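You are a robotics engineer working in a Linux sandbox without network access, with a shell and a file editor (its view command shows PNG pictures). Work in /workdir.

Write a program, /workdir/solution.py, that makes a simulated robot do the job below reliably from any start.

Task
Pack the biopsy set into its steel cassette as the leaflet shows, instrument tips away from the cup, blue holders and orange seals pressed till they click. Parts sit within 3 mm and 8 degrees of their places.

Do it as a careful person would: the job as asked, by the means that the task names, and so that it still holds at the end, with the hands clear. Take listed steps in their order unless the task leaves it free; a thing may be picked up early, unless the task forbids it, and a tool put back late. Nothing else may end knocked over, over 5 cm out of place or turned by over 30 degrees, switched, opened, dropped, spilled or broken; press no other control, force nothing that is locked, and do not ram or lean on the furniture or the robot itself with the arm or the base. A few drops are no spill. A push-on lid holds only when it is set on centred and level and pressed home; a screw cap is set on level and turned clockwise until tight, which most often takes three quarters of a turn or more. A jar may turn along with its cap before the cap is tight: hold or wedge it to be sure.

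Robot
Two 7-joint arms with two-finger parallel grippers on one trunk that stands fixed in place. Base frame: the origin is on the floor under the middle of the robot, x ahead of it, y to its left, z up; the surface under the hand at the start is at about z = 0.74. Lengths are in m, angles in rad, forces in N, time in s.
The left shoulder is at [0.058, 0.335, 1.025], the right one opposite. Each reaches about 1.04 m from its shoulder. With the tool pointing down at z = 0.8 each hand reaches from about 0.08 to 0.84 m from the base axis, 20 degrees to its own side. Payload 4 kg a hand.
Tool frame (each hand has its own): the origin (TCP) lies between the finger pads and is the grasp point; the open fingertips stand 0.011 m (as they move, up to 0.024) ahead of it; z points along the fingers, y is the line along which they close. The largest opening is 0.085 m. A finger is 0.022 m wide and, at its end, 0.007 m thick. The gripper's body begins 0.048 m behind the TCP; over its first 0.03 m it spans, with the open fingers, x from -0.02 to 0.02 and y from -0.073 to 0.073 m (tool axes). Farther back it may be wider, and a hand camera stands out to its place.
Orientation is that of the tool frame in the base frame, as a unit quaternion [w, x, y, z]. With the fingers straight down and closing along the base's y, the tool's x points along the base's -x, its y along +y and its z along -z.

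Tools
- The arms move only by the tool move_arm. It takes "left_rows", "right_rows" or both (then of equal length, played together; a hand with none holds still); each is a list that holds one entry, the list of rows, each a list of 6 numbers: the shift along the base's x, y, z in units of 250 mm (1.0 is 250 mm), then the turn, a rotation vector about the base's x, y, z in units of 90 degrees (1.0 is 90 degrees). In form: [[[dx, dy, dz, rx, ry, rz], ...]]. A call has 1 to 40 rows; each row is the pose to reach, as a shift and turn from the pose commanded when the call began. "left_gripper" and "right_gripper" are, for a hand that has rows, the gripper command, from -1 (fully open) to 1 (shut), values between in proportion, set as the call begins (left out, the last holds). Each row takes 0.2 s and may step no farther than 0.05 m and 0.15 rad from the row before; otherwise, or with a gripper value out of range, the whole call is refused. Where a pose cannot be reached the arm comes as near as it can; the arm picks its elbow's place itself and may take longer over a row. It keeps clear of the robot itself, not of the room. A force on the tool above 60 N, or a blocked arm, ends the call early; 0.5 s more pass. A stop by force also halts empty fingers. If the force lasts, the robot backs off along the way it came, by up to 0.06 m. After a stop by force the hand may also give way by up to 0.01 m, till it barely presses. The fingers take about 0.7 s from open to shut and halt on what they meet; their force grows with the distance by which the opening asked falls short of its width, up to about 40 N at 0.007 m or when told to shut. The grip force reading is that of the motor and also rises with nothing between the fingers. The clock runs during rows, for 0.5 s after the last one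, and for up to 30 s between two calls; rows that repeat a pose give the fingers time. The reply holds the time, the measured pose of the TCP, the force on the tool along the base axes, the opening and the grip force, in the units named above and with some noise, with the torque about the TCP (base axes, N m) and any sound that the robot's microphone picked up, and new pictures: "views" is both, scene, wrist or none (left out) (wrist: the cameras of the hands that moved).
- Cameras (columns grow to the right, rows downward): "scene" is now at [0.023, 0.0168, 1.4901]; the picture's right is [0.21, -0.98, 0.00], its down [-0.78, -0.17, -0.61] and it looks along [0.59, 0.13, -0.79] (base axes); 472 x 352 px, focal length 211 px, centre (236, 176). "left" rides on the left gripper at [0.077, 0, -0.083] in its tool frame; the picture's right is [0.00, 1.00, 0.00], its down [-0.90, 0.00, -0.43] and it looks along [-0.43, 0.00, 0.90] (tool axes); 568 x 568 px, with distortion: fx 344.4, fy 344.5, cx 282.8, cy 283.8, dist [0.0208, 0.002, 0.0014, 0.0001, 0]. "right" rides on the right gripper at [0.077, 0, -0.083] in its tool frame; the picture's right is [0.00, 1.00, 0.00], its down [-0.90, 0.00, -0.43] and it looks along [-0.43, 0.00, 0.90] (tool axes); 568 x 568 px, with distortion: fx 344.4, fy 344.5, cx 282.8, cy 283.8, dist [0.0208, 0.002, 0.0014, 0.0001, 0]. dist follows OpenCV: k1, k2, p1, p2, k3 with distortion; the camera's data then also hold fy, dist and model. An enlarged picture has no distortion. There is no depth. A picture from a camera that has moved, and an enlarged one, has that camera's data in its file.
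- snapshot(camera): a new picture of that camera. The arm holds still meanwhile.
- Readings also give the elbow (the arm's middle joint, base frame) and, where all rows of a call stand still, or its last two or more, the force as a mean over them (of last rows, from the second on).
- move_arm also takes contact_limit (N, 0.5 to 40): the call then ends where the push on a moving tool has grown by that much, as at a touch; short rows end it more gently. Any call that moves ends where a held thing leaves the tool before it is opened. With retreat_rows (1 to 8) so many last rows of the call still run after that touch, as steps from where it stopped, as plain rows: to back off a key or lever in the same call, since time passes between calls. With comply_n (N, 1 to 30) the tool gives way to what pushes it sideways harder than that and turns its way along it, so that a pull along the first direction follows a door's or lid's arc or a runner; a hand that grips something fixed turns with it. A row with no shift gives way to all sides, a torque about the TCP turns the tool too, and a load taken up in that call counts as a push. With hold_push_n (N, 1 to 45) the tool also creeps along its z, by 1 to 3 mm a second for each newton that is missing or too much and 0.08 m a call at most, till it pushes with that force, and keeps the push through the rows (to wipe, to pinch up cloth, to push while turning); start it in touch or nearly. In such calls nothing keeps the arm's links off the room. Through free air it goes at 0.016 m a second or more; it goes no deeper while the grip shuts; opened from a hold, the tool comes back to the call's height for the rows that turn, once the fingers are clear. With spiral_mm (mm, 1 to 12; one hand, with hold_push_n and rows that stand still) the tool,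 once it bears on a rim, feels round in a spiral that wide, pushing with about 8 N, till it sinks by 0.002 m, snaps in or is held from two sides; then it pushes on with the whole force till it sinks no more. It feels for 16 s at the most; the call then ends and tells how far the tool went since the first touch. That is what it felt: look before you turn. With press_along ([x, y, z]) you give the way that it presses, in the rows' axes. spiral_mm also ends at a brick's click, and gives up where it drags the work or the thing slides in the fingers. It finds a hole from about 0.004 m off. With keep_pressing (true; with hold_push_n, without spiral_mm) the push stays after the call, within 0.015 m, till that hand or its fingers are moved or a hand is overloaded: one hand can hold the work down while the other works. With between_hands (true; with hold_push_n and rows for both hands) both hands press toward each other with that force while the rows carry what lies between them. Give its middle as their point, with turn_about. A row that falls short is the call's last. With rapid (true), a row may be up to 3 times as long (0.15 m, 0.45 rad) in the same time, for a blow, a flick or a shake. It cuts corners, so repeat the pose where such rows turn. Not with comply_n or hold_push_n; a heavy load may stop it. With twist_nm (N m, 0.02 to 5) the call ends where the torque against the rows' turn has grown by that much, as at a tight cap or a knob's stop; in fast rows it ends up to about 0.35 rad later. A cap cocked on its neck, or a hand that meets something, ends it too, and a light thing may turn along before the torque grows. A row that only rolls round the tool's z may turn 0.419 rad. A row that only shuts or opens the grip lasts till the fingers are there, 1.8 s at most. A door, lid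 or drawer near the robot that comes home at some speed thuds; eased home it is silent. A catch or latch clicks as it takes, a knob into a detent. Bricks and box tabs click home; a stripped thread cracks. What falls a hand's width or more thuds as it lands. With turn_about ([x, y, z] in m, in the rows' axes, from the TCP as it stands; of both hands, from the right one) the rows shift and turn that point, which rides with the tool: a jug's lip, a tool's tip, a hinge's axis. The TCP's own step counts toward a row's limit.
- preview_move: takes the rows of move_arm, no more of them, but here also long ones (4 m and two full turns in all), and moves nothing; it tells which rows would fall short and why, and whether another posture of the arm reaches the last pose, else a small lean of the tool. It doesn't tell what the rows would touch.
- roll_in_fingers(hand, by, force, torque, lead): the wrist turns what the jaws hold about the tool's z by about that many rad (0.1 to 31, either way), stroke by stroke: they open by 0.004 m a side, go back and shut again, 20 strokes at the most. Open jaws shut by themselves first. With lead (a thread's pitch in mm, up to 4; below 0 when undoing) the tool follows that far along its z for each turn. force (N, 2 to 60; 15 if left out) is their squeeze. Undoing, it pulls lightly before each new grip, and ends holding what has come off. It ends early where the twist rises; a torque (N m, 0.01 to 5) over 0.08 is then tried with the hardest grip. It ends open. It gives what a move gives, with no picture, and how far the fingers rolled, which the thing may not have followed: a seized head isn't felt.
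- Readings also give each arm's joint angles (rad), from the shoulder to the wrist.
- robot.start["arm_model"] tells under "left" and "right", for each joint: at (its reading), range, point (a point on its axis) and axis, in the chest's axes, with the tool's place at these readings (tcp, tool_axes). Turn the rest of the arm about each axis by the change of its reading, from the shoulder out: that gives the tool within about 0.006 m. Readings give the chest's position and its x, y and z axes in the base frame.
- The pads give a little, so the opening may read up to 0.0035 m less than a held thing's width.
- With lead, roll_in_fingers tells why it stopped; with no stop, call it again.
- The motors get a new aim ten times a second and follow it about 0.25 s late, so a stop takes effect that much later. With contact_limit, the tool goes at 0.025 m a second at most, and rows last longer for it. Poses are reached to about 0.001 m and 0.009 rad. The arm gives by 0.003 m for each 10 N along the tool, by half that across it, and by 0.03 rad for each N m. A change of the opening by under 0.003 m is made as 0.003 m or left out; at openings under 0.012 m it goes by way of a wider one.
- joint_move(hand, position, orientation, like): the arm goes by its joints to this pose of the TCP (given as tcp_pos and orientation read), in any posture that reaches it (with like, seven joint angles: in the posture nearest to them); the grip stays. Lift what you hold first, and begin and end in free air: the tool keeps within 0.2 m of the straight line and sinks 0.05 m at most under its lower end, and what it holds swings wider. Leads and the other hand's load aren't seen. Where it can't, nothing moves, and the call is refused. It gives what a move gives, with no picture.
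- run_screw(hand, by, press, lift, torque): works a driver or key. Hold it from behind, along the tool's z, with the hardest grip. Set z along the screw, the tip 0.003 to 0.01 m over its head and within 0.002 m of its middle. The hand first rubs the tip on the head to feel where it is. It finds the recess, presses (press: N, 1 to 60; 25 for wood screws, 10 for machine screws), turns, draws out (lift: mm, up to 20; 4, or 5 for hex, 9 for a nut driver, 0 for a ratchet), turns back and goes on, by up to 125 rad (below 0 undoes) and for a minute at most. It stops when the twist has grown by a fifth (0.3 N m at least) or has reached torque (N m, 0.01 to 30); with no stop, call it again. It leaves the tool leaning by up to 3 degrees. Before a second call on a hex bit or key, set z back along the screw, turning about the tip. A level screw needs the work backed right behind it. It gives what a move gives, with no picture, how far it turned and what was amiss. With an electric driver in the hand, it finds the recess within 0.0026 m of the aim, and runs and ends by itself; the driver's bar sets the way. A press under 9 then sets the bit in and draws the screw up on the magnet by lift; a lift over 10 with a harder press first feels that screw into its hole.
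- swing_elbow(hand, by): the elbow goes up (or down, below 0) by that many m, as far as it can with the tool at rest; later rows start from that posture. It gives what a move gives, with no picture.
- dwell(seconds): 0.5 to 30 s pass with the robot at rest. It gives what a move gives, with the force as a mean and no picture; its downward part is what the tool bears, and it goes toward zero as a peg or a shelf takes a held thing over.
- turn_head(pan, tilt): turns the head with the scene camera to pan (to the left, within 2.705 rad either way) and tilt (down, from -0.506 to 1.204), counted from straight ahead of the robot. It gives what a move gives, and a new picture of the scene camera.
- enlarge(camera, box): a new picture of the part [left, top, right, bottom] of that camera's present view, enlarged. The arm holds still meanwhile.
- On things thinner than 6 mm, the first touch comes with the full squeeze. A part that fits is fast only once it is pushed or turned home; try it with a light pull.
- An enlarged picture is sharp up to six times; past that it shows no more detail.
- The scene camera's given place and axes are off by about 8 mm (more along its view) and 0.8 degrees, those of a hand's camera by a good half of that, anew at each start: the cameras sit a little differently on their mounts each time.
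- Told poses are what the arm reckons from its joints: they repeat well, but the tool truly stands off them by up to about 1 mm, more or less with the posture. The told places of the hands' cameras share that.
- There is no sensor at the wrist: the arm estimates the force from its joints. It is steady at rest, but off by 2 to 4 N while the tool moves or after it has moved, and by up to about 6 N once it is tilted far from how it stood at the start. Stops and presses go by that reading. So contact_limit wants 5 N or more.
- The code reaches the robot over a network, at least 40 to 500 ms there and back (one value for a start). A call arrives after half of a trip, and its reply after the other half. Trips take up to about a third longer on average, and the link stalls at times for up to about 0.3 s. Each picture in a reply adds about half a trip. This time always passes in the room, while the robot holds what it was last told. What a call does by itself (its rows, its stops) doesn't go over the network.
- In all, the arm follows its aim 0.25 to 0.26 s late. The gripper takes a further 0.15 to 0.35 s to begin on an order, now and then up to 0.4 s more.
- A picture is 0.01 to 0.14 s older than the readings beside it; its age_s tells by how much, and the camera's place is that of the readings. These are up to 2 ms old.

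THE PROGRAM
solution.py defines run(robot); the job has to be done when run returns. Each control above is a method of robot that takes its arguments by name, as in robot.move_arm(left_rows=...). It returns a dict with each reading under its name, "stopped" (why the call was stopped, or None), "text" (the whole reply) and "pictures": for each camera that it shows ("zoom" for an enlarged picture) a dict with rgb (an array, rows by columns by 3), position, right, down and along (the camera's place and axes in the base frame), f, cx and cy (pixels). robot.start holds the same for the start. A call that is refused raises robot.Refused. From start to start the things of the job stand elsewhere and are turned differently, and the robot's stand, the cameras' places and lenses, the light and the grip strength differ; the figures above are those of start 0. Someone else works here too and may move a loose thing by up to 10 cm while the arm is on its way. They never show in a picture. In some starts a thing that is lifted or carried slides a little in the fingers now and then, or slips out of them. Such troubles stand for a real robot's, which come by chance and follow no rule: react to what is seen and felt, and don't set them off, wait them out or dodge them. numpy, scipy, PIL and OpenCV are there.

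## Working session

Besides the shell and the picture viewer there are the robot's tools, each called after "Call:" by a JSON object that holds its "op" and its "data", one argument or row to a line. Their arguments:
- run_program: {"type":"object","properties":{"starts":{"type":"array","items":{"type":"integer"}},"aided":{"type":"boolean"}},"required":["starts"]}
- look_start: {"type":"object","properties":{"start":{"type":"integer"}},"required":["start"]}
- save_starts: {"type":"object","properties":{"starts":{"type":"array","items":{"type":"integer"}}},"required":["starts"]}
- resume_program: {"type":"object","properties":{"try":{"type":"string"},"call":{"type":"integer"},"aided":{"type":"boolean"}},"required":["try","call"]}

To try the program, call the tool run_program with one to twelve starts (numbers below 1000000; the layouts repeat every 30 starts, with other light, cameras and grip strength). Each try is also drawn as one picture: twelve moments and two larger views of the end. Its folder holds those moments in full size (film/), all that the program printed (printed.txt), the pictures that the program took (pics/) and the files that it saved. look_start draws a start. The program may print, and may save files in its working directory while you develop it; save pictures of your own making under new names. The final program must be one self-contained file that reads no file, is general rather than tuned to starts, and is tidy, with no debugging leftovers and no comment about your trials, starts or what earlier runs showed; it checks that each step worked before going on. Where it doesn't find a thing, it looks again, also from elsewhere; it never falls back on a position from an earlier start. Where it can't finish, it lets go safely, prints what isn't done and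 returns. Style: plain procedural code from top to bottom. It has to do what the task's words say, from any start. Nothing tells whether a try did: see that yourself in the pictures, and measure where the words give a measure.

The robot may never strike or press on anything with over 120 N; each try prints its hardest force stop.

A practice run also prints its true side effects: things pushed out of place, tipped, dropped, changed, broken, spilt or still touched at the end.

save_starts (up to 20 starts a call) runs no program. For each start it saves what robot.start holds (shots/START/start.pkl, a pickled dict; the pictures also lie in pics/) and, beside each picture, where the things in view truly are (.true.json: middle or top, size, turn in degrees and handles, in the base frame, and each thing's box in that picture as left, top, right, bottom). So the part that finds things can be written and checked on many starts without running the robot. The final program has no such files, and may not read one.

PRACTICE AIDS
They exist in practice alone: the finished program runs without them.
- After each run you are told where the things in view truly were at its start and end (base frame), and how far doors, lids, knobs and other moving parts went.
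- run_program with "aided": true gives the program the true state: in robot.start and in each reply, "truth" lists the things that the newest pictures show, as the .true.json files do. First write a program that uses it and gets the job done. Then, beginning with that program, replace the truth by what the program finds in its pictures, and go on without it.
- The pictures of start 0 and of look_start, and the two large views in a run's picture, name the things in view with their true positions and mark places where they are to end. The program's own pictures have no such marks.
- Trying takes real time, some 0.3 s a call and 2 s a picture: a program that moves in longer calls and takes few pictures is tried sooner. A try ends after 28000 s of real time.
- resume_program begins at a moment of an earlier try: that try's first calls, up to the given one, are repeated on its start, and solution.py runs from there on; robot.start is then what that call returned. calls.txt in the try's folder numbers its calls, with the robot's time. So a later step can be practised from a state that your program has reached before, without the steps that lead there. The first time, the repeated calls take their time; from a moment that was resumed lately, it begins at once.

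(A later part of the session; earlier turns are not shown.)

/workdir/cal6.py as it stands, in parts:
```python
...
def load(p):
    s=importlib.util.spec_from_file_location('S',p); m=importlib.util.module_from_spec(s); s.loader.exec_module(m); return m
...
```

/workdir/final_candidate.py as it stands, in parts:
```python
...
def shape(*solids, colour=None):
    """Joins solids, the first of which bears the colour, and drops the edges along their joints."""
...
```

```bash
cd /workdir && cat src/b_shapes.py src/c_arm.py
```

```text
# ---------------------------------------------------------------- shapes: unions of convex solids

def solid(corners):
    """A convex solid: corners, face planes and points along the edges (place, direction, two normals)."""
    corners = np.array(corners, float) * MM
    hull = ConvexHull(corners)
    spacing = np.clip(np.ptp(corners, axis=0).max() / 45, 1.2 * MM, 6 * MM)
    edges = []
    for facet, neighbours in enumerate(hull.neighbors):
        for k, neighbour in enumerate(neighbours):
            n1, n2 = hull.equations[[facet, neighbour], :3]
            if neighbour > facet and n1 @ n2 < 0.9999:
                a, b = corners[np.delete(hull.simplices[facet], k)]
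                count = round(length(b - a) / spacing)
                edges += [(a + (b - a) * (i + 0.5) / count, unit(b - a), n1, n2) for i in range(count)]
    return {"corners": corners, "planes": np.unique(hull.equations.round(6), axis=0), "edges": np.array(edges)}


def box(x, y, z):
    return solid(list(itertools.product(x, y, z)))


def slab(x, y, half_x, half_y, z):
    return box((x - half_x, x + half_x), (y - half_y, y + half_y), z)


def drum(*rings, x=0, y=0):
    """A solid of revolution through rings of (radius, height)."""
    sides = 16 if rings[0][0] < 6 else 32
    angles = np.arange(sides) * 2 * np.pi / sides
    return solid([(x + r * np.cos(a), y + r * np.sin(a), z) for r, z in rings for a in angles])


def disc(radius, z, x=0, y=0):
    """A circle on a surface: a seam or the rim of a hole."""
    return drum((radius, z - 0.04), (radius, z + 0.04), x=x, y=y)


def shape(*solids, colour=None):
    """Joins solids, the first of which bears the colour, and drops the edges along their joints."""
    kept = []
    for piece in solids:
        edges = piece["edges"]
        for neighbour in solids:
            for normal in (2, 3):
                probe = np.c_[edges[:, 0] + 0.2 * MM * edges[:, normal], np.ones(len(edges))]
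                buried = (probe @ neighbour["planes"].T).max(axis=1) < 0.01 * MM
                edges = edges[~buried | (np.ptp(piece["corners"][:, 2]) < 0.1 * MM)]
        kept.append(edges)
    corners = np.vstack([piece["corners"] for piece in solids])
    return {"solids": solids, "edges": np.vstack(kept), "corners": corners, "colour": colour,
            "middle": solids[0]["corners"].mean(axis=0), "size": np.ptp(corners, axis=0).max()}


def tooth(left, right):
    profile = (left, 14), (right, 14), (right, 20), (right - 3, 23), (left + 3, 23), (left, 20)
    return solid([(x, y, z) for x, z in profile for y in (-6, 6)])


def bush(colour):
    return shape(drum((6.5, 16), (6.5, 29)), drum((5, 0), (5, 16)), disc(1.6, 29), colour=colour)


def instrument(colour, *tip):
    return shape(drum((5, -32.3), (6.8, -30.2), (6.8, 30.2), (5, 32.3)), drum((3, -54), (3, 54)), *tip, colour=colour)


BLUE = (50, 100, 148)
SHAPES = {
    "block": shape(slab(0, 0, 36, 12, (0, 15)), *[disc(5.4, 15, x) for x in (-25, 0, 25)], colour=BLUE),
    "bar": shape(slab(0, 0, 62, 6, (0, 14)),
                 *[tooth(max(x - 11.3, -62), min(x + 11.3, 62)) for x in range(-60, 61, 30)], colour=BLUE),
    "red probe": instrument((150, 35, 35), drum((1.2, 54), (1.2, 64.5)), drum((2.4, 64.5), (2.4, 69))),
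    "yellow obturator": instrument((190, 150, 30), drum((3, 54), (3, 61), (1.2, 69))),
    "green tamper": instrument((35, 115, 55), drum((2, 54), (2, 65)), drum((4.9, 65), (4.9, 69))),
    "purple gauge": instrument((105, 70, 140), drum((4.5, 55), (4.5, 59.2)), drum((1, 59.2), (1, 69))),
    "white bush": bush((210, 206, 200)),
    "black bush": bush((36, 36, 36)),
    "pink bush": bush((158, 104, 120)),
    "vial": shape(drum((7.7, 21.5), (7.7, 32)), drum((7, 0), (6.7, 21.5)), colour=(95, 67, 48)),
    "cup": shape(drum((17.8, 0), (17.4, 28)), disc(15.15, 28), disc(17.8, 3.7), colour=(130, 130, 130)),
    "seal": shape(drum((9, 0), (9, 15.5), (7.5, 17)), disc(3.7, 0), colour=(160, 85, 36)),
    "lid": shape(slab(0, 0, 29.4, 6.2, (3, 21)), slab(0, 0, 118.3, 73, (0, 3)), slab(0, 0, 114, 69, (2.96, 3.04)),
                 *[disc(r, 3, x) for r in (4.2, 8.65) for x in (-130, 130)], colour=(50, 103, 105)),
    "floor": shape(slab(0, 0, 73, 118, (-4, 0)), slab(0, 78, 65.5, 9.2, (0, 4)), slab(0, -6, 65.5, 9.2, (0, 4)),
                   slab(-24, -86, 39.5, 15.4, (0, 4)), drum((21.3, 0), (21.3, 5.3), x=42, y=-74),
                   drum((10, 0), (10, 9.3), x=-20, y=-50)),
    "walls": shape(*[piece for s in (-1, 1) for piece in (
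        slab(71.5 * s, 0, 1.5, 118, (0, 35.5)), slab(0, 116.5 * s, 70, 1.5, (0, 35.5)),
        slab(0, 130 * s, 14, 12, (27, 33)), drum((3.3, 33), (3.3, 46), (2.1, 49.3), y=130 * s))]),
    "board": shape(slab(0, 0, 170, 290, (0, 8)), slab(25, -225, 11, 51, (8, 18)), slab(-47, -226, 13, 13, (8, 18)),
                   slab(-116.5, 221, 6, 65, (8, 31)), slab(-32, 221, 6, 65, (8, 31)),
                   *[piece for s in (-1, 1) for piece in (
                       slab(-83, 68 * s, 48, 4, (8, 16)), slab(80, 122 * s, 25, 3, (8, 16)),
                       slab(3, 88 * s, 3, 14, (8, 16)), slab(157, 88 * s, 3, 14, (8, 16)))]),
    "leaflet": shape(box((0, 297), (-210, 210), (-1, 0)), box((13, 83), (-155.5, -45.5), (-0.04, 0.04)),
                     *[slab(54, 101 * s, 46, 100, (-0.04, 0.04)) for s in (-1, 1)]),
    "table": shape(slab(0, 0, 900, 1200, (-50, 0)), slab(680, 0, 300, 1200, (0, 150))),
    "finger": shape(box((-11, 11), (0, 7.5), (-38, 0)),
                    solid([(x, y, z) for x in (-11, 11) for y, z in ((7, -2), (13.5, -7), (14.5, -40), (7, -40))]),
                    solid([(x * w, y, z) for x in (-1, 1) for w, y, z in (
                        (14, 7, -38), (14, 16, -38), (14, 33, -46), (20, 48, -100), (20, 7, -100))])),
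    "palm": shape(slab(0, 0, 20, 42, (-92, -48)), drum((43, -380), (43, -92)), slab(-43, 0, 13, 22, (-125, -78)),
                  slab(81, 0, 19, 24, (-118, -79)), slab(60, 0, 22, 48, (-182, -120))),
}
INSTRUMENTS = ("purple gauge", "green tamper", "yellow obturator", "red probe")
BUSHES = ("white bush", "black bush", "pink bush")
GREY = ("cup", "white bush")
KIND = {"block": "block", "bar": "bar", **dict.fromkeys(INSTRUMENTS, "instrument"), **dict.fromkeys(BUSHES, "bush"),
        "vial": "vial", "cup": "cup", "lid": "lid", "seal": "seal"}

# The ways a kind of part can rest, the right way up first, and the turn after which each looks the same.
UPRIGHT, LYING, ON_SIDE, INVERTED = np.eye(4), turn(Y, 90), turn(X, 90), turn(X, 180)
RESTS = {"block": [(UPRIGHT, 180), (ON_SIDE, 360), (INVERTED, 180)],
         "bar": [(UPRIGHT, 180), (ON_SIDE, 360), (INVERTED, 180)],
         "instrument": [(LYING, 360)],
         "bush": [(UPRIGHT, 1), (turn(Y, 86), 360), (INVERTED, 1)],
         "vial": [(UPRIGHT, 1), (turn(Y, 87), 360), (INVERTED, 1)],
         "cup": [(UPRIGHT, 1), (LYING, 360), (INVERTED, 1)],
         "seal": [(UPRIGHT, 1), (LYING, 360), (INVERTED, 1)],
         "lid": [(UPRIGHT, 180)]}


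def seat(x, y, z, orientation=UPRIGHT):
    return shift(x * MM, y * MM, z * MM) @ orientation


# The leaflet's steps: each part and its place in the cassette.
TIP_LEFT = turn(Z, 90) @ LYING
STEPS = [("block", seat(-24, -86, 0)), ("bar", seat(0, 78, 0)), ("bar", seat(0, -6, 0)),
         *[(name, seat(x, 36, 17, TIP_LEFT)) for name, x in zip(INSTRUMENTS, (45, 15, -15, -45))],
         *[(name, seat(x, -86, 4)) for name, x in zip(BUSHES, (-49, -24, 1))],
         ("vial", seat(-20, -50, 0)), ("cup", seat(42, -74, 0)), ("lid", seat(0, 0, 35.5, turn(Z, 90))),
         ("seal", seat(0, 130, 38.5)), ("seal", seat(0, -130, 38.5))]
CLICKING = ("block", "bar", "seal")
PUSH_FITS = CLICKING + BUSHES

# Heights over the seated place (mm): where a part meets its seat, where the hand aims while it feels
# for the seat, and under which the part has found it.
ENTRY = {"block": (4, -4, 2.6), "bar": (4, -4, 2.6), "instrument": (9, -1, 4.5), "bush": (11, -1, 9.6),
         "vial": (9.3, -1, 4.6), "cup": (5.3, -2.7, 2.6), "lid": (14, -1, 7), "seal": (11, 3, 6.2)}


# ---------------------------------------------------------------- the arms

UPPER_ARM, FOREARM, WRIST = 0.421, 0.3145, 0.3095
JOINT_SIGNS = {"left": np.array([-1, 1, 1, 1, 1, 1, 1]), "right": np.array([1, 1, -1, 1, -1, 1, -1])}
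DOWN = turn(X, 180)


def shoulder(hand):
    return np.array([0.06, 0.335 * SIDE[hand], 1.025])


def other(hand):
    return "left" if hand == "right" else "right"


def nearer_hand(point):
    return "left" if point[1] > 0 else "right"


def tool_from_joints(hand, joints):
    a = joints * JOINT_SIGNS[hand]
    pose = shift(*shoulder(hand))
    for i, link in enumerate((UPPER_ARM, FOREARM, WRIST)):
        pose = pose @ spin(Z * a[2 * i]) @ spin(Y * a[2 * i + 1]) @ shift(z=link)
    return pose @ spin(Z * (a[6] + np.pi))


def postures(hand, tools):
    """Elbow-up joint angles that come nearest to many tool poses, and how strained each is (inf: out of reach)."""
    span = tools[:, :3, 3] - WRIST * tools[:, :3, 2] - shoulder(hand)
    distance = length(span)
    bend = np.arccos(np.clip((distance ** 2 - UPPER_ARM ** 2 - FOREARM ** 2) / (2 * UPPER_ARM * FOREARM), -1, 1))
    clear_of_trunk = span[:, 0] > 0.14 + 0.55 * np.clip(-span[:, 1] * SIDE[hand] - 0.4, 0, 0.3)
    joints, least = np.zeros((len(tools), 7)), np.full(len(tools), np.inf)
    for swivel in (0 * bend, 0 * bend + 0.6, 0 * bend - 0.6):
        ahead, aside = FOREARM * np.sin(bend) * np.cos(swivel), FOREARM * np.sin(bend) * np.sin(swivel)
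        out = np.sqrt(np.maximum(length(span[:, :2]) ** 2 - aside ** 2, 1e-6))
        pan = np.arctan2(span[:, 1], span[:, 0]) - np.arctan2(aside, out)
        pitch = np.arctan2(out, span[:, 2]) - np.arctan2(ahead, UPPER_ARM + FOREARM * np.cos(bend))
        forearm = Rotation.from_euler("ZYZ", np.c_[pan, pitch, swivel]) * Rotation.from_rotvec(np.outer(bend, Y))
        m = (forearm.inv().as_matrix() @ tools[:, :3, :3] * [-1, -1, 1]).transpose(1, 2, 0)
        twist, roll = np.arctan2(m[1, 2], m[0, 2]), np.arctan2(m[2, 1], -m[2, 0])
        flex = np.arccos(np.clip(m[2, 2], -1, 1))
        excess = np.maximum(np.c_[0.8 - bend, flex - 1.7, 0.5 - flex, abs(twist) - 1.5, abs(roll) - 2.2], 0)
        cost = excess @ [4, 3, 6, 1.5, 2] + 0.4 * abs(swivel) + 0.05 * abs(roll)
        in_range = (np.abs(np.c_[flex, twist, roll, pan]) < [1.95, 2.6, 2.8, 1.9]).all(axis=1)
        cost[~(in_range & (distance > 0.29) & (distance < 0.72) & clear_of_trunk)] += 100
        better = cost < least
        joints[better], least[better] = np.c_[pan, pitch, swivel, bend, twist, flex, roll][better], cost[better]
    return joints * JOINT_SIGNS[hand], np.where(least < 100, least, np.inf)


def strain(hand, tool):
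    return postures(hand, tool[None])[1][0]


def within_reach(hand, tool):
    """Draws a pose in toward the shoulder where it would stretch the arm straight."""
    span = tool[:3, 3] - WRIST * tool[:3, 2] - shoulder(hand)
    excess = length(span[:2]) - np.sqrt(max(0.722 ** 2 - span[2] ** 2, 0))
    return shift(*-max(excess, 0) * unit(span[:2])) @ tool


def tool_pose(hand):
    w, x, y, z = state["reply"][hand + "_orientation"]
    return shift(*state["reply"][hand + "_tcp_pos"]) @ spin(Rotation.from_quat([x, y, z, w]).as_rotvec())


def opening(hand):
    return state["reply"][hand + "_gripper_width"]


def force(hand):
    return np.array(state["reply"][hand + "_ft_force"])


def held_pose(hand):
    return tool_pose(hand) @ state["held"][hand]["pose"]


def check_grips():
    """Notices a part that has left the fingers, and notes the ground below as the place to look for it."""
    for hand, held in list(state["held"].items()):
        if MM < opening(hand) < held["width"] - 6 * MM:
            state["reply"] = state["robot"].dwell(seconds=1)
            held["width"] = opening(hand)
        if opening(hand) <= MM:
            pose = stood(held["name"], RESTS[KIND[held["name"]]][0][0], middle_of(held["name"], held_pose(hand)))
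            del state["held"][hand]
            if not state["held"]:
                state["loose"].append({"name": held["name"], "pose": pose, "quality": 1, "leeway": 0.1})
                note("LOST", held["name"])  #D
                raise Trouble("it slipped out of the fingers")


def take_reply(hand, reply, target):
    """Keeps the readings and the commanded pose; tells whether the call ran to its end."""
    state["reply"] = reply
    sounds = " ".join(line for line in reply["text"].splitlines() if line.startswith("heard"))
    state["clicks"] += sounds.count("snap") + sounds.count("click") - sounds.count("pop")
    complete = not reply["stopped"] and "out of reach" not in reply["text"]
    state["aim"][hand] = target if complete else tool_pose(hand)
    extra = [l[:230] for l in reply["text"].splitlines() if not l.startswith(("time", "left_", "right_", "chest", "head ", "left joints", "right joints"))]  #D
    note("    ", hand[0], brief(tool_pose(hand) @ DOWN), "err", np.round((tool_pose(hand) - target)[:3, 3] / MM, 1).tolist(), "F", force(hand).tolist(), "w", opening(hand), reply[hand + "_grasp_force"], *extra)  #D
    check_grips()
    return complete


def move(hand, *targets, width=None, step=0.04, rest=0, **options):
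    """Moves in straight lines through the targets; the fingers set off for the width at once."""
    path = [state["aim"][hand]]
    for target in targets or path[:1]:
        last = path[-1]
        way, swing = (target - last)[:3, 3], rotvec(target @ inverse(last))
        count = int(max(length(way) / step, length(swing) / 0.13)) + 1
        path += [placed_at(spin(swing * share) @ last, last[:3, 3] + way * share)
                 for share in np.arange(1, count + 1) / count]
    path += path[-1:] * rest
    if width is not None:
        options[hand + "_gripper"] = float(np.clip(1 - 2 * width / 0.085, -1, 1))
    while len(path) > 1:
        rows = []
        for pose in path[1:41]:
            rows.append([*(pose - path[0])[:3, 3] / 0.25, *rotvec(pose @ inverse(path[0])) / (np.pi / 2)])
            if length(rows[-1][3:]) > 1.5:
                break
        path = path[len(rows):]
        options[hand + "_rows"] = [np.array(rows).tolist()]
        if not take_reply(hand, state["robot"].move_arm(**options), path[0]):
            return False
    return True


def swing_to(hand, target):
    """Goes to a pose in free air by the joints."""
    x, y, z, w = Rotation.from_matrix(target[:3, :3]).as_quat().tolist()
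    reply = state["robot"].joint_move(hand=hand, position=target[:3, 3].tolist(), orientation=[w, x, y, z],
                                      like=postures(hand, target[None])[0][0].tolist())
    return take_reply(hand, reply, target)


def outward(hand, point, lean, roll=0, sideways=0):
    """A tool orientation that leans away from the shoulder, with the camera on the far side."""
    return turn(Z, heading(point - shoulder(hand))) @ turn(Y, -lean) @ turn(X, sideways) @ turn(Z, roll) @ DOWN


# ---------------------------------------------------------------- keeping clear of things

def fingertip(width):
    """How far ahead of the TCP the fingertips stand."""
    return np.interp(width, [0, 0.036, 0.06, 0.085], [0.024, 0.023, 0.019, 0.0108])


def fingers(tool, width):
    return [("finger", tool @ turn(Z, angle) @ shift(0, width / 2, fingertip(width))) for angle in (0, 180)]


def skin(name, spacing):
    """Points spread over the surface of a shape."""
    points = [SHAPES[name]["corners"], SHAPES[name]["edges"][::2, 0]]
    for piece in SHAPES[name]["solids"]:
        ranges = [np.arange(values.min() + spacing / 2, values.max(), spacing) for values in piece["corners"].T]
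        grid = np.stack(np.meshgrid(*ranges), axis=-1).reshape(-1, 3)
        heights = grid @ piece["planes"][:, :3].T + piece["planes"][:, 3]
        height, normal = heights.max(axis=1), piece["planes"][heights.argmax(axis=1), :3]
        points.append((grid - height[:, None] * normal)[(height < 0) & (height > -spacing)])
    return np.vstack(points)


# Close points across the fingertip keep a thin wall from passing between them.
TIP_LINES = [np.linspace((x, *a), (x, *b), 16) * MM
             for x in (-11, 11) for a, b in (((0, 0), (7.5, 0)), ((7, -2), (13.5, -7)))]
FINGER_SKIN, PALM_SKIN = np.vstack([skin("finger", 7 * MM), *TIP_LINES]), skin("palm", 14 * MM)


def gripper_points(width):
    return np.vstack([PALM_SKIN] + [apply(pose, FINGER_SKIN) for _, pose in fingers(np.eye(4), width)])


def fixtures():
    frames = {"table": "board", "board": "board", "floor": "cassette", "walls": "cassette", "leaflet": "leaflet"}
    return [(name, state[frame]) for name, frame in frames.items() if frame in state]


def packed_things():
    return [(name, state["cassette"] @ pose) for name, pose in state["packed"]]


def surroundings(but=None):
    return fixtures() + packed_things() + [(part["name"], part["pose"]) for part in state["loose"] if part is not but]


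def obstacles(things):
    """The things' solids, each drawn down to the ground: bounding boxes and planes."""
    bounds, planes = [], []
    for name, pose in things:
        for piece in SHAPES[name]["solids"]:
            corners, normals = apply(pose, piece["corners"]), piece["planes"][:, :3] @ pose[:3, :3].T
            normals[:, 2] = np.maximum(normals[:, 2], 0)
            normals = np.vstack([unit(normals[length(normals) > 0.05]), Z])
            bounds.append([[*corners.min(axis=0)[:2], 0], corners.max(axis=0)])
            planes.append((normals.T, (corners @ normals.T).max(axis=0)))
    return np.array(bounds).reshape(-1, 2, 3) + [[-15 * MM], [15 * MM]], planes


def gaps(points, solids):
    """How far the points stay from each solid near them; below zero they are inside."""
    bounds, planes = solids
    result = [15 * MM]
    for i in np.flatnonzero(((bounds[:, 0] < points.max(axis=0)) & (bounds[:, 1] > points.min(axis=0))).all(axis=1)):
        near = points[points[:, 2] < bounds[i, 1, 2]]
        near = near[((near > bounds[i, 0]) & (near < bounds[i, 1])).all(axis=1)]
        if len(near):
            result.append((near @ planes[i][0] - planes[i][1]).max(axis=1).min())
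    return np.array(result)


def safe_way(hand, target, width):
    """Waypoints to a pose that turn the tool as its joints would and pass over or in front of things."""
    start = state["aim"][hand]
    begin, end = np.array(state["reply"][hand + "_joint angles"]), postures(hand, target[None])[0][0]
    count = int(max(length((target - start)[:3, 3]) / 0.03, np.abs(end - begin).max() / 0.15,
                    length(rotvec(target @ inverse(start))) / 0.11)) + 2
    first, last = (rotvec(pose @ inverse(tool_from_joints(hand, joints)))
                   for pose, joints in ((start, begin), (target, end)))
    way = np.array([placed_at(spin(first * (1 - s) + last * s) @ tool_from_joints(hand, begin * (1 - s) + end * s),
                              (start * (1 - s) + target * s)[:3, 3]) for s in np.linspace(0, 1, count)])
    body, idle = gripper_points(max(width, opening(hand))), other(hand)
    if hand in state["held"]:
        held = state["held"][hand]
        body = np.vstack([body, apply(held["pose"], SHAPES[held["name"]]["edges"][:, 0])])
    things = surroundings() + [("palm", tool_pose(idle)), *fingers(tool_pose(idle), opening(idle))]
    solids = obstacles(things + ([(state["held"][idle]["name"], held_pose(idle))] if idle in state["held"] else []))
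    for rise, back in sorted(itertools.product(np.arange(0, 0.33, 0.015), (0, 0.06, 0.12, 0.2)), key=sum):
        raised = way.copy()
        raised[:, 2, 3] = np.maximum(way[:, 2, 3], way[:, 2, 3].min() + rise)
        detour = raised.copy()
        detour[:, 0, 3] = np.minimum(way[:, 0, 3], way[:, 0, 3].max() - back)
        path = [within_reach(hand, pose) for pose in (raised[0], *detour, raised[-1])]
        if all(gaps(apply((a + b) / 2, body), solids).min() > 7 * MM and gaps(apply(b, body), solids).min() > 7 * MM
               for a, b in zip(path[:1] + path, path)):
            way = [b for a, b in zip([start] + path, path) if not np.allclose(a, b, atol=1e-5)]
            pauses = [[b] * 2 * int(b[2, 3] > a[2, 3] + 5 * MM) for a, b in ((start, path[0]), (target, path[-1]))]
            return pauses[0] + way + pauses[1] + [target]
    raise Trouble("no clear way")


def travel(hand, target, width=None):
    """Brings a hand through free air to a pose."""
    way = safe_way(hand, target, width or 0)
    if not move(hand, *way, width=width):
        if state["reply"]["stopped"]:
            raise Trouble("stopped on the way")
        note("    short of the way, going by joints")  #D
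        above = within_reach(hand, shift(z=0.07) @ target)
        if not (move(hand, shift(z=0.07) @ tool_pose(hand)) and swing_to(hand, above) and move(hand, target)):
            raise Trouble("out of reach")


def park(hand):
    spot = np.array([0.36, 0.52 * SIDE[hand], 1.03])
    if length(tool_pose(hand)[:3, 3] - spot) > 0.02:
        travel(hand, placed_at(outward(hand, spot, -5), spot))
```

```bash
cd /workdir && cat src/f_find.py src/h_hand.py
```

```text
# ---------------------------------------------------------------- looking for parts

LEAFLET_SLANT = turn(Y, -63.2)


def look_round(hand, dx=0.0, dy=0.0):
    """Pictures of the table on a hand's side."""
    spots = [apply(state["board"], np.array([x + dx, (y + dy) * SIDE[hand], 0]))
             for x, y in ((0.19, 0.13), (0.19, 0.4), (-0.11, 0.4), (-0.11, 0.13))]
    return [photo_from(hand, spot + [-0.06, 0, 0.38], spot, 0.21) for spot in spots]


def find_leaflet(views):
    """Fits the leaflet, which the hands have to keep clear of, by its outline and its printed frames."""
    def best_of(guesses):
        fits = [refine(views, "leaflet", guess, (15, 15, 0.5, 0.1, 0.1, 4), (10, 6, 4, 2.5)) for guess in guesses]
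        return max(fits, key=lambda fit: fit[1])[0]

    rough = best_of(state["board"] @ shift(x * MM, y * MM) @ turn(Z, yaw) @ LEAFLET_SLANT
                    for x in range(190, 290, 10) for y in (-45, 0, 45) for yaw in range(-12, 13, 3))
    state["leaflet"] = best_of(rough @ shift(y=y * MM) for y in range(-120, 121, 8))
    note("leaflet", brief(inverse(state["board"]) @ state["leaflet"] @ inverse(LEAFLET_SLANT)))  #D


def quality_at(views, name, pose):
    return refine(views, name, pose, [0.1] * 6, (1,), screens=screens())[1]


def tip_as_seen(views, name, pose):
    """Both ends of an instrument's handle look alike: turns its pose end for end if the tip fits better there."""
    flips = (UPRIGHT, INVERTED) if name in INSTRUMENTS else (UPRIGHT,)
    return pose @ max(flips, key=lambda flip: quality_at(views, name, pose @ flip))


def settle(views, part):
    """Where a fitted part is nearly level on even ground, sets it down exactly and fits it there again."""
    name, pose = part["name"], part["pose"]
    if KIND[name] not in ("block", "bar", "lid") and abs(pose[2, 2]) < 0.7:
        pose = pose @ turn(Z, heading(pose[2]) - heading(LYING[2]))
    for rest, _ in RESTS[KIND[name]]:
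        up, wanted = pose[2, :3], rest[2, :3] * [1, np.sign(pose[2, 1] + 1e-9), 1]
        level = stood(name, placed_at(pose, 0) @ spin(np.cross(wanted, up)), middle_of(name, pose))
        tilt, above = angle_between(up, wanted), (middle_of(name, pose) - middle_of(name, level))[2]
        if tilt < 7 and -8 * MM < above < 6 * MM:
            level, quality = refine(views, name, level, (3, 3, 0.2, 0.1, 0.1, 2), screens=screens())
            if (tilt < 2.5 and above < 1.5 * MM) or quality > 0.85 * quality_at(views, name, pose):
                return {**part, "pose": level}
    sunk = [ground_at(corner) - corner[2] for corner in apply(pose, SHAPES[name]["corners"])]
    return {**part, "pose": shift(z=max([depth for depth in sunk if depth < 3.5 * MM] + [0])) @ pose}


def look_twice(hand, pose, spot, halves):
    """Two pictures of a spot, from points that lie diagonally across the part that stands there in a pose."""
    ahead = unit((spot - shoulder(hand)) * [1, 1, 0])
    by_leaflet = apply(inverse(state["board"]), spot)[0] > 0.15
    eye = spot + (0.3 * Z - 0.05 * ahead if by_leaflet else 0.22 * Z - 0.02 * ahead)
    yaw = heading(max(pose[:3, :3].T, key=lambda axis: length(axis[:2])))
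    across = min((turn(Z, yaw + angle)[:3, 0] for angle in (45, 135)), key=lambda way: abs(way @ ahead))
    return [photo_from(hand, eye + 0.075 * side * across, spot, half) for side, half in zip((-1, 1), halves)]


def align_with_cassette(views):
    """Places the cassette, and the cameras of two views against each other, by the holes in its floor."""
    seen_as = []
    for view in views:
        sight_cassette(view)
        seen_as.append(state["cassette"])
    views[0]["camera"] = seen_as[1] @ inverse(seen_as[0]) @ views[0]["camera"]


def leaned(part):
    """A part's pose, leaned in several ways about its middle."""
    middle = shift(*middle_of(part["name"], part["pose"]))
    yaw = heading(max(part["pose"][:3, :3].T[::-1], key=lambda axis: length(axis[:2])))
    return [middle @ turn(turn(Z, yaw + way)[:3, 0], angle) @ inverse(middle) @ part["pose"]
            for way in (0, 90, 180, 270) for angle in (16, 34)]


def best_apart(fits, count):
    """The best fits, without those that merely repeat a better one."""
    kept = []
    for fit in sorted(fits, key=lambda fit: -fit["quality"]):
        if all(length((fit["pose"] - k["pose"])[:3, 3]) > 6 * MM for k in kept):
            kept.append(fit)
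    return kept[:count]


def colour_mask(view, name):
    """The view with a part's colour bright and all else dark."""
    mask = np.float32(np.minimum(2 * likeness(view["rgb"], SHAPES[name]["colour"]), 1))
    return {**view, "rgb": np.dstack([200 * mask] * 3)}


def fit_astray(views, name, spot, leeway, fits):
    """More fits, for a part that may lie on top of other things or lean on them; its colour leads the way."""
    guides = views if name == "cup" else [colour_mask(view, name) for view in views]

    def fit(pose):
        rough = refine(guides, name, pose, (8, 8, 8, 15, 15, 10), (7, 4, 2.5), screens=screens())[0]
        part = fit_loose(views, name, rough)
        return {**part, "quality": 0.9 * part["quality"]}

    for view in views:
        guesses = [pose for pose in guess_poses(view, name, True)
                   if length(middle_of(name, pose) - spot) < leeway + 0.02][:6]
        fits = fits + [fit(raised(view, name, pose, rise * MM)) for pose in guesses for rise in (0, 13, 28, 45)]
    for count in (5, 2):
        fits = fits + [fit(pose) for part in best_apart(fits, count) for pose in leaned(part)]
    return fits


def polish(views, name, pose):
    """Jogs a middling fit about and keeps what betters it: edges that run side by side are easily confused."""
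    quality, top = quality_at(views, name, pose), shift(z=SHAPES[name]["corners"][:, 2].max())
    for step in np.random.default_rng(0).normal(0, [2 * MM, 2 * MM, 4 * MM, 0.15, 0.15, 0], (120, 6)):
        if quality > FINE_FIT:
            break
        fit = refine(views, name, pose @ top @ nudge(step) @ inverse(top), (8, 8, 8, 15, 15, 5), screens=screens())
        if fit[1] > quality + 0.005:
            pose, quality = fit
    return pose


def shows_bore(view, pose):
    """Whether the end of a seal that is closed in this pose is dark in the middle."""
    end = rectify(view, view["rgb"][..., 0], pose @ shift(z=17 * MM), 6 * MM, MM)
    return end[4:9, 4:9].mean() < 0.8 * np.median([end[0, 6], end[12, 6], end[6, 0], end[6, 12]])


def examine(part):
    """Looks at a part's place from two sides. Returns the part with its exact pose, or None if it is not there."""
    name, spot, leeway = part["name"], middle_of(part["name"], part["pose"]), part.get("leeway", 0.025)
    halves = np.maximum((0.13, 0.045 + leeway), 0.6 * SHAPES[name]["size"])
    views = look_twice(nearer_hand(spot), part["pose"], spot, halves)
    if in_cassette(part):
        align_with_cassette(views)
    solids = obstacles(fixtures() + packed_things())

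    def best_of(fits):
        credible = [fit for fit in fits if possible(name, fit["pose"], solids) and not is_refuted(fit)]
        return max(credible, key=lambda fit: (fit["quality"] > POOR_FIT, fit["quality"] - 0.1 * in_cassette(fit)),
                   default={**part, "quality": 0})

    guesses = [part["pose"]] + [guess["pose"] for view in views for guess in detect(view, name, astray=True)]
    guesses += [state["cassette"] @ place for wanted, place in steps_left() if wanted == name]
    fits = [fit_loose(views, name, shift(z=rise * MM) @ guess) for guess in guesses for rise in (0, 7)
            if length(middle_of(name, guess) - spot) < leeway]
    best = best_of(fits)
    plain = best["quality"]  #D
    if best["quality"] < GOOD_FIT:
        best = best_of(fit_astray(views, name, spot, leeway, fits))
    if name == "bar":  # Seen from above, its notches are all that tells which way up it is.
        best = best_of([best, fit_loose(views, name, best["pose"] @ shift(z=23 * MM) @ INVERTED)])
    note("examine", name, "%.2f/0 %.2f/1" % (plain, best["quality"]), brief(best["pose"]), versus(name, best["pose"]))  #D
    if best["quality"] < (FAIR_FIT if name == "white bush" else POOR_FIT):  # The pale stands resemble that bush.
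        refute(part)
        take_stock(views[0])
        return None
    forget(part)
    if name == "seal" and best["pose"][2, 2] > 0.7 and all(shows_bore(view, best["pose"]) for view in views):
        best["pose"] = best["pose"] @ shift(z=17 * MM) @ INVERTED
    best = settle(views, {**best, "pose": polish(views, name, tip_as_seen(views, name, best["pose"]))})
    note("settled", brief(best["pose"]), versus(name, best["pose"]))  #D
    remember([{**best, "quality": 2, "examined": True}])
    take_stock(views[0], but=name)
    found = state["loose"][0]
    found["quality"] = best["quality"]
    return found if length(middle_of(name, best["pose"]) - spot) < 0.04 else examine(found)


def locate(name):
    """Finds a loose part: where it was last seen, else round that place, else all over the table."""
    for offsets in ((0, 0), (0.05, -0.13), (-0.03, 0.13)):
        for attempt in range(4):
            part = max((part for part in state["loose"] if part["name"] == name), default=None,
                       key=lambda part: part["quality"] + in_cassette(part))
            found = part and examine(part)
            if found:
                return found
            if part and attempt == 0:
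                spot = middle_of(name, part["pose"])
                take_stock(photo_from(nearer_hand(spot), spot + [-0.06, 0, 0.36], spot, 0.18), astray=name)
        for hand in HANDS:
            for view in look_round(hand, *offsets):
                take_stock(view, astray=name)
    doubted, state["refuted"] = state["refuted"], []
    state["loose"] = [part for part in state["loose"] if part["name"] != name]
    remember([part for part in doubted if part["name"] == name and part.get("examined")])
    raise Trouble("it is nowhere to be seen")


# ---------------------------------------------------------------- handling parts

def line_up(hand, target):
    """Goes to a pose and trims the aim until the readings agree with it."""
    aim = target
    for _ in range(4):
        if not move(hand, aim, rest=2) or length((target - tool_pose(hand))[:3, 3]) > 6 * MM:
            back_off(hand, 0.025)
            raise Trouble("something is in the way")
        miss, tilt = (target - tool_pose(hand))[:3, 3], rotvec(target @ inverse(tool_pose(hand)))
        if length(miss[:2]) < 0.35 * MM and abs(miss[2]) < 1.2 * MM and length(tilt) < 0.006:
            return
        aim = placed_at(spin(0.6 * tilt) @ aim, aim[:3, 3] + 0.6 * miss)


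def way_in(tool):
    """The steepest way down that keeps to the plane between the fingers."""
    return unit(tool[2, 1] * tool[:3, 1] - Z)


def advance(hand, point, way=-Z, touch=6):
    """Feels its way along a direction to the level of a point. Returns how far short of it the tool stays."""
    def short():
        return (point - tool_pose(hand)[:3, 3]) @ way

    move(hand, shift(*way * short()) @ state["aim"][hand], step=3 * MM, rest=1, contact_limit=touch)
    return short()


def back_off(hand, distance, way=-Z):
    """Takes the load off the arm where it stands, so that the fingers drag nothing aside, and withdraws."""
    here = tool_pose(hand)
    move(hand, here, here, shift(*-way * distance) @ here, step=0.012)
    if distance > 0.02:
        state["aim"][hand] = tool_pose(hand)


def last_look(hand, name, pose, slack, axes=np.eye(4)):
    """Fits a part once more, as the hand that is about to take it sees it."""
    view = photo(hand, middle_of(name, pose), max(0.6 * SHAPES[name]["size"], 0.035))
    seen, quality = refine_closely([view], name, pose, slack, axes=axes, screens=screens())
    match = colour_match(view, name, seen)
    note("last look", name, "%.2f %.2f" % (quality, match), brief(placed_at(seen @ inverse(pose), middle_of(name, seen) - middle_of(name, pose))), versus(name, seen))  #D
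    if quality < 0.25 or match < 0.1:
        raise Trouble("it is no longer there")
    return seen


def close_on(hand, name, pose, number, way):
    """Brings the open fingers round a part, shuts them and notes how it lies in them."""
    chosen = GRIPS[KIND[name]][number]
    tool = pose @ chosen["pose"]
    line_up(hand, shift(*-way * 0.022) @ tool)
    short = advance(hand, tool[:3, 3], way)
    if short > 2.5 * MM:  # The force reading drifts, so a first touch may be a false one.
        short = advance(hand, tool[:3, 3], way)
    if short < 2.5 * MM:
        if short > 0.8 * MM:
            back_off(hand, 0.5 * MM, way)
        before, width_before = tool_pose(hand), opening(hand)
        move(hand, width=0)
        if -5 * MM < opening(hand) - chosen["width"] < 1.5 * MM:
            off = inverse(before) @ tool
            in_hand = shift(off[0, 3], 0, off[2, 3]) @ spin(Y * rotvec(off)[1]) @ inverse(chosen["pose"])
            state["held"][hand] = {"name": name, "pose": in_hand, "grip": number, "width": chosen["width"]}
            return
        move(hand, width=width_before)
    back_off(hand, 0.045, way)
    raise Trouble("the fingers missed it")


def pick(hand, part, pose, number):
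    """Picks a resting part up; pose is the part's as the grip was planned for it."""
    name, chosen = part["name"], GRIPS[KIND[part["name"]]][number]
    park(other(hand))
    state["doubts"].append((name, hand, number))
    tool = pose @ chosen["pose"]
    way, width = way_in(tool), opening_for(tool, chosen["width"], obstacles(surroundings(but=part)))[1]
    note("opens", "%.0f" % ((width - chosen["width"]) / MM))  #D
    travel(hand, shift(*-way * 0.045) @ tool, width=width)
    seen = last_look(hand, name, part["pose"], (1.5, 1.5, 0.3, 0.3, 0.3, 1.5))
    close_on(hand, name, seen @ inverse(part["pose"]) @ pose, number, way)
    state["doubts"].pop()
    forget(part)
    gripped, unloaded = state["aim"][hand], force(hand)
    move(hand, shift(z=0.03) @ gripped, step=0.01)
    if (unloaded - force(hand))[2] > 13:
        move(hand, gripped, step=0.005)
        let_go(hand, way)
        refute(part)
        raise Trouble("what the fingers took is not loose")


def sight_held(hand):
    """Measures how a part lies in the fingers now. One that has slid far is better gripped anew."""
    held = state["held"][hand]
    name = held["name"]
    view = photo(hand, middle_of(name, held_pose(hand)), max(0.6 * SHAPES[name]["size"], 0.028))
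    fits = [refine_closely([view], name, view["tool"] @ shift(z=slide * MM) @ held["pose"], (1, 0.5, 2, 0.7, 3, 0.7),
                           axes=view["tool"]) for slide in (0, 4, 8, 12)]
    pose, quality = fits[0]
    note("in hand", name, "%.2f" % quality, brief(inverse(view["tool"]) @ pose @ inverse(held["pose"])), versus(name, pose))  #D
    if quality < 0.8 * max(0.4, *(fit[1] for fit in fits)) and len(state["doubts"]) < 2:
        state["doubts"].append((name, hand, held["grip"]))
        raise Trouble("it has slid in the fingers")
    if quality > 0.25:
        held["pose"] = inverse(view["tool"]) @ pose


def let_go(hand, way):
    held = state["held"].pop(hand, {"width": opening(hand)})
    move(hand, width=held["width"] + OPEN_TO_LEAVE)
    if state["reply"][hand + "_grasp_force"] > 10:
        move(hand, width=opening(hand) + OPEN_TO_LEAVE)
    back_off(hand, 0.045, way)


def hand_over(giver, pose, number, taken_as):
    """Holds a part out in a pose and takes it with the other hand."""
    taker, name = other(giver), state["held"][giver]["name"]
    chosen = GRIPS[KIND[name]][number]
    park(taker)
    travel(giver, pose @ inverse(state["held"][giver]["pose"]))
    sight_held(giver)
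    tool = held_pose(giver) @ inverse(pose) @ taken_as @ chosen["pose"]
    way = tool[:3, 2]
    travel(taker, shift(*-way * 0.05) @ tool, width=chosen["width"] + OPEN_TO_TAKE)
    seen = last_look(taker, name, tool @ inverse(chosen["pose"]), (1.2, 1.2, 1.2, 0.7, 0.7, 0.7))
    close_on(taker, name, seen, number, way)
    let_go(giver, tool_pose(giver)[:3, 2])
    park(giver)


def set_down(hand, pose):
    """Sets the held part on a free place."""
    name, tool = state["held"][hand]["name"], pose @ inverse(state["held"][hand]["pose"])
    travel(hand, shift(z=0.04) @ tool)
    line_up(hand, shift(z=0.03) @ tool)
    advance(hand, tool[:3, 3] - 2 * MM * Z)
    back_off(hand, 0.3 * MM)
    state["loose"].append({"name": name, "pose": held_pose(hand), "quality": 0.9})
    let_go(hand, way_in(tool))


def tips_at(hand, point, lean):
    """The tool pose that brings the lower edge of the shut, leaning fingertips to a point."""
    return placed_at(outward(hand, point, lean), point) @ shift(11 * MM, 0, -fingertip(0))


def draw_in(part):
    """Hooks a part that lies at the edge of reach, a bar by one end, and draws it nearer; tells whether it could."""
    middle, is_bar = middle_of(part["name"], part["pose"]), part["name"] == "bar"
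    hand, solids = nearer_hand(middle), obstacles(surroundings(but=part))
    inward = shoulder(hand) - middle
    aside = part["pose"][:3, 0] if is_bar else unit(np.cross(inward, Z))
    way = unit(np.cross(aside, Z))
    if abs(inward @ way) < 0.62 or (abs(part["pose"][2, 2]) > 0.5 and not is_bar):
        return False
    way, options = way * np.sign(inward @ way), []
    for end, lean in itertools.product(both_ways((0.03, 0.05) if is_bar else (0, 7 * MM)), (12, 20, 28, 36, 44)):
        hook = middle + end * aside - 3 * MM * Z
        path = [shift(*travelled * way) @ tips_at(hand, hook, lean) for travelled in np.arange(-0.04, 0.07, 0.02)]
        room = max(crowding(tool, 0, solids) for tool in path) + crowding(path[0], 0, obstacles(surroundings()))
        purchase = 2 * abs(end) + end * aside @ unit(inward) if is_bar else -abs(end)
        options.append((strain(hand, path[0]) + room + lean / 15 - 60 * purchase, path))
    cost, path = min(options, key=lambda option: option[0])
    note("draw in %.1f" % cost, brief(path[0] @ DOWN))  #D
    if cost == np.inf:
        return False
    park(other(hand))
    travel(hand, shift(z=0.035) @ path[0], width=0)
    line_up(hand, shift(z=0.025) @ path[0])
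    if advance(hand, path[0][:3, 3]) < 2.5 * MM:
        advance(hand, path[4][:3, 3], way, touch=12)
    move(hand, shift(*-0.01 * way) @ state["aim"][hand])
    back_off(hand, 0.045)
    part["pose"], part["leeway"] = shift(*0.02 * way) @ part["pose"], 0.05
    return True
```

```bash
cd /workdir && cat runs/059_start611/pics/849_zoom.json; cat > tri.py <<'E'
import json,sys,numpy as np,cv2
P='runs/059_start611/pics/'
def cam(n):
    d=json.load(open(P+n+'_zoom.json')); return d
def ray(n,u,v):
    d=cam(n); r=np.array(d['right'])*(u-d['cx'])/d['f']+np.array(d['down'])*(v-d['cy'])/d['f']+np.array(d['along']); return np.array(d['position']),r
def onz(n,u,v,z):
    o,r=ray(n,u,v); return o+r*(z-o[2])/r[2]
for n in ('792','798','849','916'):
    a=cv2.imread(P+n+'_zoom.png').astype(int); m=(a[...,2]-a[...,0]>70).astype(np.uint8)
    k,l,s,c=cv2.connectedComponentsWithStats(m)
    for i in range(1,k):
        if s[i,4]>150: print(n,a.shape,c[i].round(),onz(n,*c[i],0.749).round(4))
a=cv2.imread(P+'849_zoom.png'); s=a.shape[0]/380
for u,v in ((135,347),(170,69)): print(onz('849',u*s,v*s,0.74).round(4))
E
python3 tri.py; grep -h "leaflet \[" runs/*_start11/log.txt runs/*_start521/log.txt 2>/dev/null | tail -3
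```

```text
{"position": [0.8154, -0.2503, 1.0503], "right": [0.1124, -0.9937, -0.0008], "down": [-0.9926, -0.1124, 0.0461], "along": [-0.0459, -0.0044, -0.999], "f": 637.4, "cx": 405.0, "cy": 517.3, "age_s": 0.125}792 (568, 568, 3) [416.  54.] [ 0.915  -0.1842  0.749 ]
792 (568, 568, 3) [510. 509.] [ 0.6614 -0.3394  0.749 ]
798 (568, 568, 3) [271. 273.] [ 0.9111 -0.1808  0.749 ]
849 (568, 568, 3) [280. 265.] [ 0.9114 -0.1806  0.749 ]
916 (568, 568, 3) [279. 267.] [ 0.9122 -0.1805  0.749 ]
[ 0.7893 -0.1533  0.74  ]
[ 0.9881 -0.1586  0.74  ]
 132.5     4 leaflet [313.3, 55.2, 0.1] [-0.0, -0.0, -1.7]
 132.8    13 leaflet [211.4, 57.0, -0.0] [-0.0, 0.0, -1.0]
 132.3    13 leaflet [211.3, 57.0, -0.1] [-0.0, -0.0, -1.0]
```

```bash
cd /workdir && cat dev.py | head -40; cat dr1.py; cat src/t_far2.py; cat build.sh; cat mkresume.py
```

```text
import glob, pickle, sys, numpy as np
np.set_printoptions(precision=2,suppress=True,linewidth=170)
src="".join(open(f).read() for f in sorted(glob.glob('/workdir/src/[a-s]_*.py')))
open('/tmp/lib_all.py','w').write(src)
exec(compile(src,'/tmp/lib_all.py','exec'))
def note(*w): print(*[str(x)[:260] for x in w])
def lv(run,n):
    v=pickle.load(open('/workdir/runs/%s/v%03d.pkl'%(run,n),'rb'))
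    v['rgb']=(v['rgb']*v['balance']).astype(np.float32)
    return v
def gridrect(v,plane,half,pixel,step=10,gain=1.3):
    im=np.clip(rectify(v,v['rgb'].astype(np.float32),plane,half,pixel)*gain,0,255).astype(np.uint8)[:,:,::-1].copy()
    h,w=im.shape[:2]
    for k in range(-300,300):
        u=int(round(w//2+k*MM/pixel)); t=int(round(h//2+k*MM/pixel))
        if 0<=u<w:
            cv2.line(im,(u,0),(u,10 if k%5==0 else 4),(0,0,255),1)
            if k%step==0: cv2.putText(im,str(k),(u+2,22),0,0.4,(0,0,255),1); im[::4,u]=(0,0,255)
        if 0<=t<h:
            cv2.line(im,(0,t),(10 if k%5==0 else 4,t),(0,0,255),1)
            if k%step==0: cv2.putText(im,str(k),(12,t-2),0,0.4,(0,0,255),1); im[t,::4]=(0,0,255)
    return im
def stack(ims,out='m.png'):
    w=max(i.shape[1] for i in ims)
    cv2.imwrite(out,np.vstack([np.pad(i,((0,4),(0,w-i.shape[1]),(0,0))) for i in ims]))
def row(ims):
    h=max(i.shape[0] for i in ims)
    return np.hstack([np.pad(i,((0,h-i.shape[0]),(0,4),(0,0))) for i in ims])
import sys,pickle,glob,re,numpy as np,solution as S
L=open('runs/057_start500/log.txt').read(); i=L.index('last look white'); n=int(re.findall(r'photo (\d+)',L[:i])[-1])
v=pickle.load(open('runs/057_start500/v%03d.pkl'%n,'rb')); S.state.update(v['state']); S.state['doubts']=[]
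part=[p for p in S.state['loose'] if p['name']=='white bush'][0]; P=part['pose']
for dx in (0,-.02,-.054,-.1):
    part['pose']=S.shift(dx)@P; st=S.plan('white bush',S.state['cassette']@S.STEPS[7][1],part)
    print(dx,[(str(a),h[0],int(g)) for a,h,g,_ in st],S.GRIPS['bush'][st[0][2]]['width'])
part['pose']=P
for f in ('park','line_up','move','back_off'): setattr(S,f,lambda *a,**k:None)
S.travel=lambda h,t,**k:print('travel',np.round(t[:3,3]*1e3),np.round(t[:3,2],2))
S.advance=lambda h,p,*a,**k:print('advance',np.round(p*1e3)) or 0
cr=S.crowding; log=[]
S.crowding=lambda *a:log.append(cr(*a)) or log[-1]
print(S.middle_of('white bush',P).round(4),S.draw_in(part)); print(np.array(log).reshape(3,5,7)[...,:6].max(2).round(1))
# ---------------------------------------------------------------- the job

def get_ready():
    """Calibrates both hand cameras on the cassette and takes stock of the table."""
    state["aim"] = {hand: tool_pose(hand) for hand in HANDS}
    state["mount"] = {hand: inverse(tool_pose(hand)) @ told_camera(state["lens"][hand]) for hand in HANDS}
    state["skew"] = {hand: np.eye(4) for hand in HANDS}
    state["balance"] = {hand: np.ones(3, np.float32) for hand in HANDS}
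    state["cassette"] = find_cassette("left")
    views = []
    for hand in HANDS:
        state["board"] = state["cassette"] @ shift(-0.08, 0, -FLOOR_HEIGHT)
        state["leaflet"] = state["board"] @ shift(0.185) @ LEAFLET_SLANT @ np.diag([1, 1.3, 1, 1])
        park(other(hand))
        calibrate(hand)
        state["board"] = state["cassette"] @ shift(-0.08, 0, -FLOOR_HEIGHT)
        views += look_round(hand)
    state["board"] = refine(views, "board", state["board"], (2, 2, 0.3, 0.01, 0.01, 1), screens=screens())[0]
    note("board", brief(state["board"]))  #D
    find_leaflet(views[::4])
    remember([part for view in views for name in KIND for part in detect(view, name)])
    note("stock", "; ".join("%s %.2f %s" % (p["name"], p["quality"], np.round(middle_of(p["name"], p["pose"]) / MM).astype(int).tolist()) for p in state["loose"]))  #D


def stand_down(hand):
    """Sets down what a hand still holds and takes the hand out of the way."""
    if hand in state["held"]:
        try:
            stops = plan(state["held"][hand]["name"], None, holder=hand)
            if len(stops) != 1:
                raise Trouble("no free place in reach")
            set_down(hand, stops[0][3])
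        except Trouble:
            advance(hand, tool_pose(hand)[:3, 3] * [1, 1, 0] + TABLE_HEIGHT * Z)
            let_go(hand, -Z)
    park(hand)


def run(robot):
    state.update(robot=robot, reply=robot.start, lens=robot.start["pictures"], clicks=0,
                 held={}, loose=[], packed=[], refuted=[], doubts=[])
    try:
        get_ready()
        reviewed = False
        while steps_left()[0][0] in ("bar", "block"):
            if steps_left()[0][0] == "lid" and not reviewed:
                note("STEP review")  #D
                review_packed()
                reviewed = True
            name, seat_in_cassette = steps_left()[0]
            note("STEP", name)  #D
            if name == "bar" and len(state["packed"]) == 1 and state["cassette"][0, 3] < 0.9:
                bar = max((p for p in state["loose"] if p["name"] == "bar"), key=lambda p: middle_of("bar", p["pose"])[0])
                bar = examine(bar)
                if bar and middle_of("bar", bar["pose"])[0] < 0.835:
                    note("FORCED", draw_in(bar))
                    examine(bar)
            pack(name, seat_in_cassette)
            state["packed"].append((name, seat_in_cassette))
    except Exception as trouble:
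        print("Stopped,", trouble)
    for hand in HANDS:
        try:
            stand_down(hand)
        except (Trouble, robot.Refused) as trouble:
            print("The", hand, "hand is not parked:", trouble)
    if steps_left():
        print("Not done:", ", ".join(name for name, _ in steps_left()))
    else:
        print("The set is packed and sealed.")
#!/bin/bash
cd /workdir
if [ "$1" = "-f" ]; then cat src/[a-s]_*.py src/z_run.py | grep -v '#D$' > solution.py
else cat src/[a-s]_*.py src/${1:-z_run.py} > solution.py; fi
python3 -m py_compile solution.py && wc -l solution.py
import sys,pickle,base64
# mkresume.py run_dir n [steps]: dev harness that takes its knowledge from view n of an earlier try
st=pickle.load(open('runs/%s/v%03d.pkl'%(sys.argv[1],int(sys.argv[2])),'rb'))['state']
st={k:st[k] for k in ('mount','skew','balance','cassette','board','leaflet','loose','held','packed','refuted','doubts')}
steps=int(sys.argv[3]) if len(sys.argv)>3 else 99
open('src/t_resume.py','w').write(open('src/z_run.py').read()+'''

def get_ready():
    import base64
    state.update(pickle.loads(base64.b64decode(%r)))
    state["aim"] = {hand: tool_pose(hand) for hand in HANDS}
    state["lens"] = {hand: state["robot"].snapshot(camera=hand)["pictures"][hand] for hand in HANDS}
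    del STEPS[len(state["packed"]) + %d:]
'''%(base64.b64encode(pickle.dumps(st)),steps))
```

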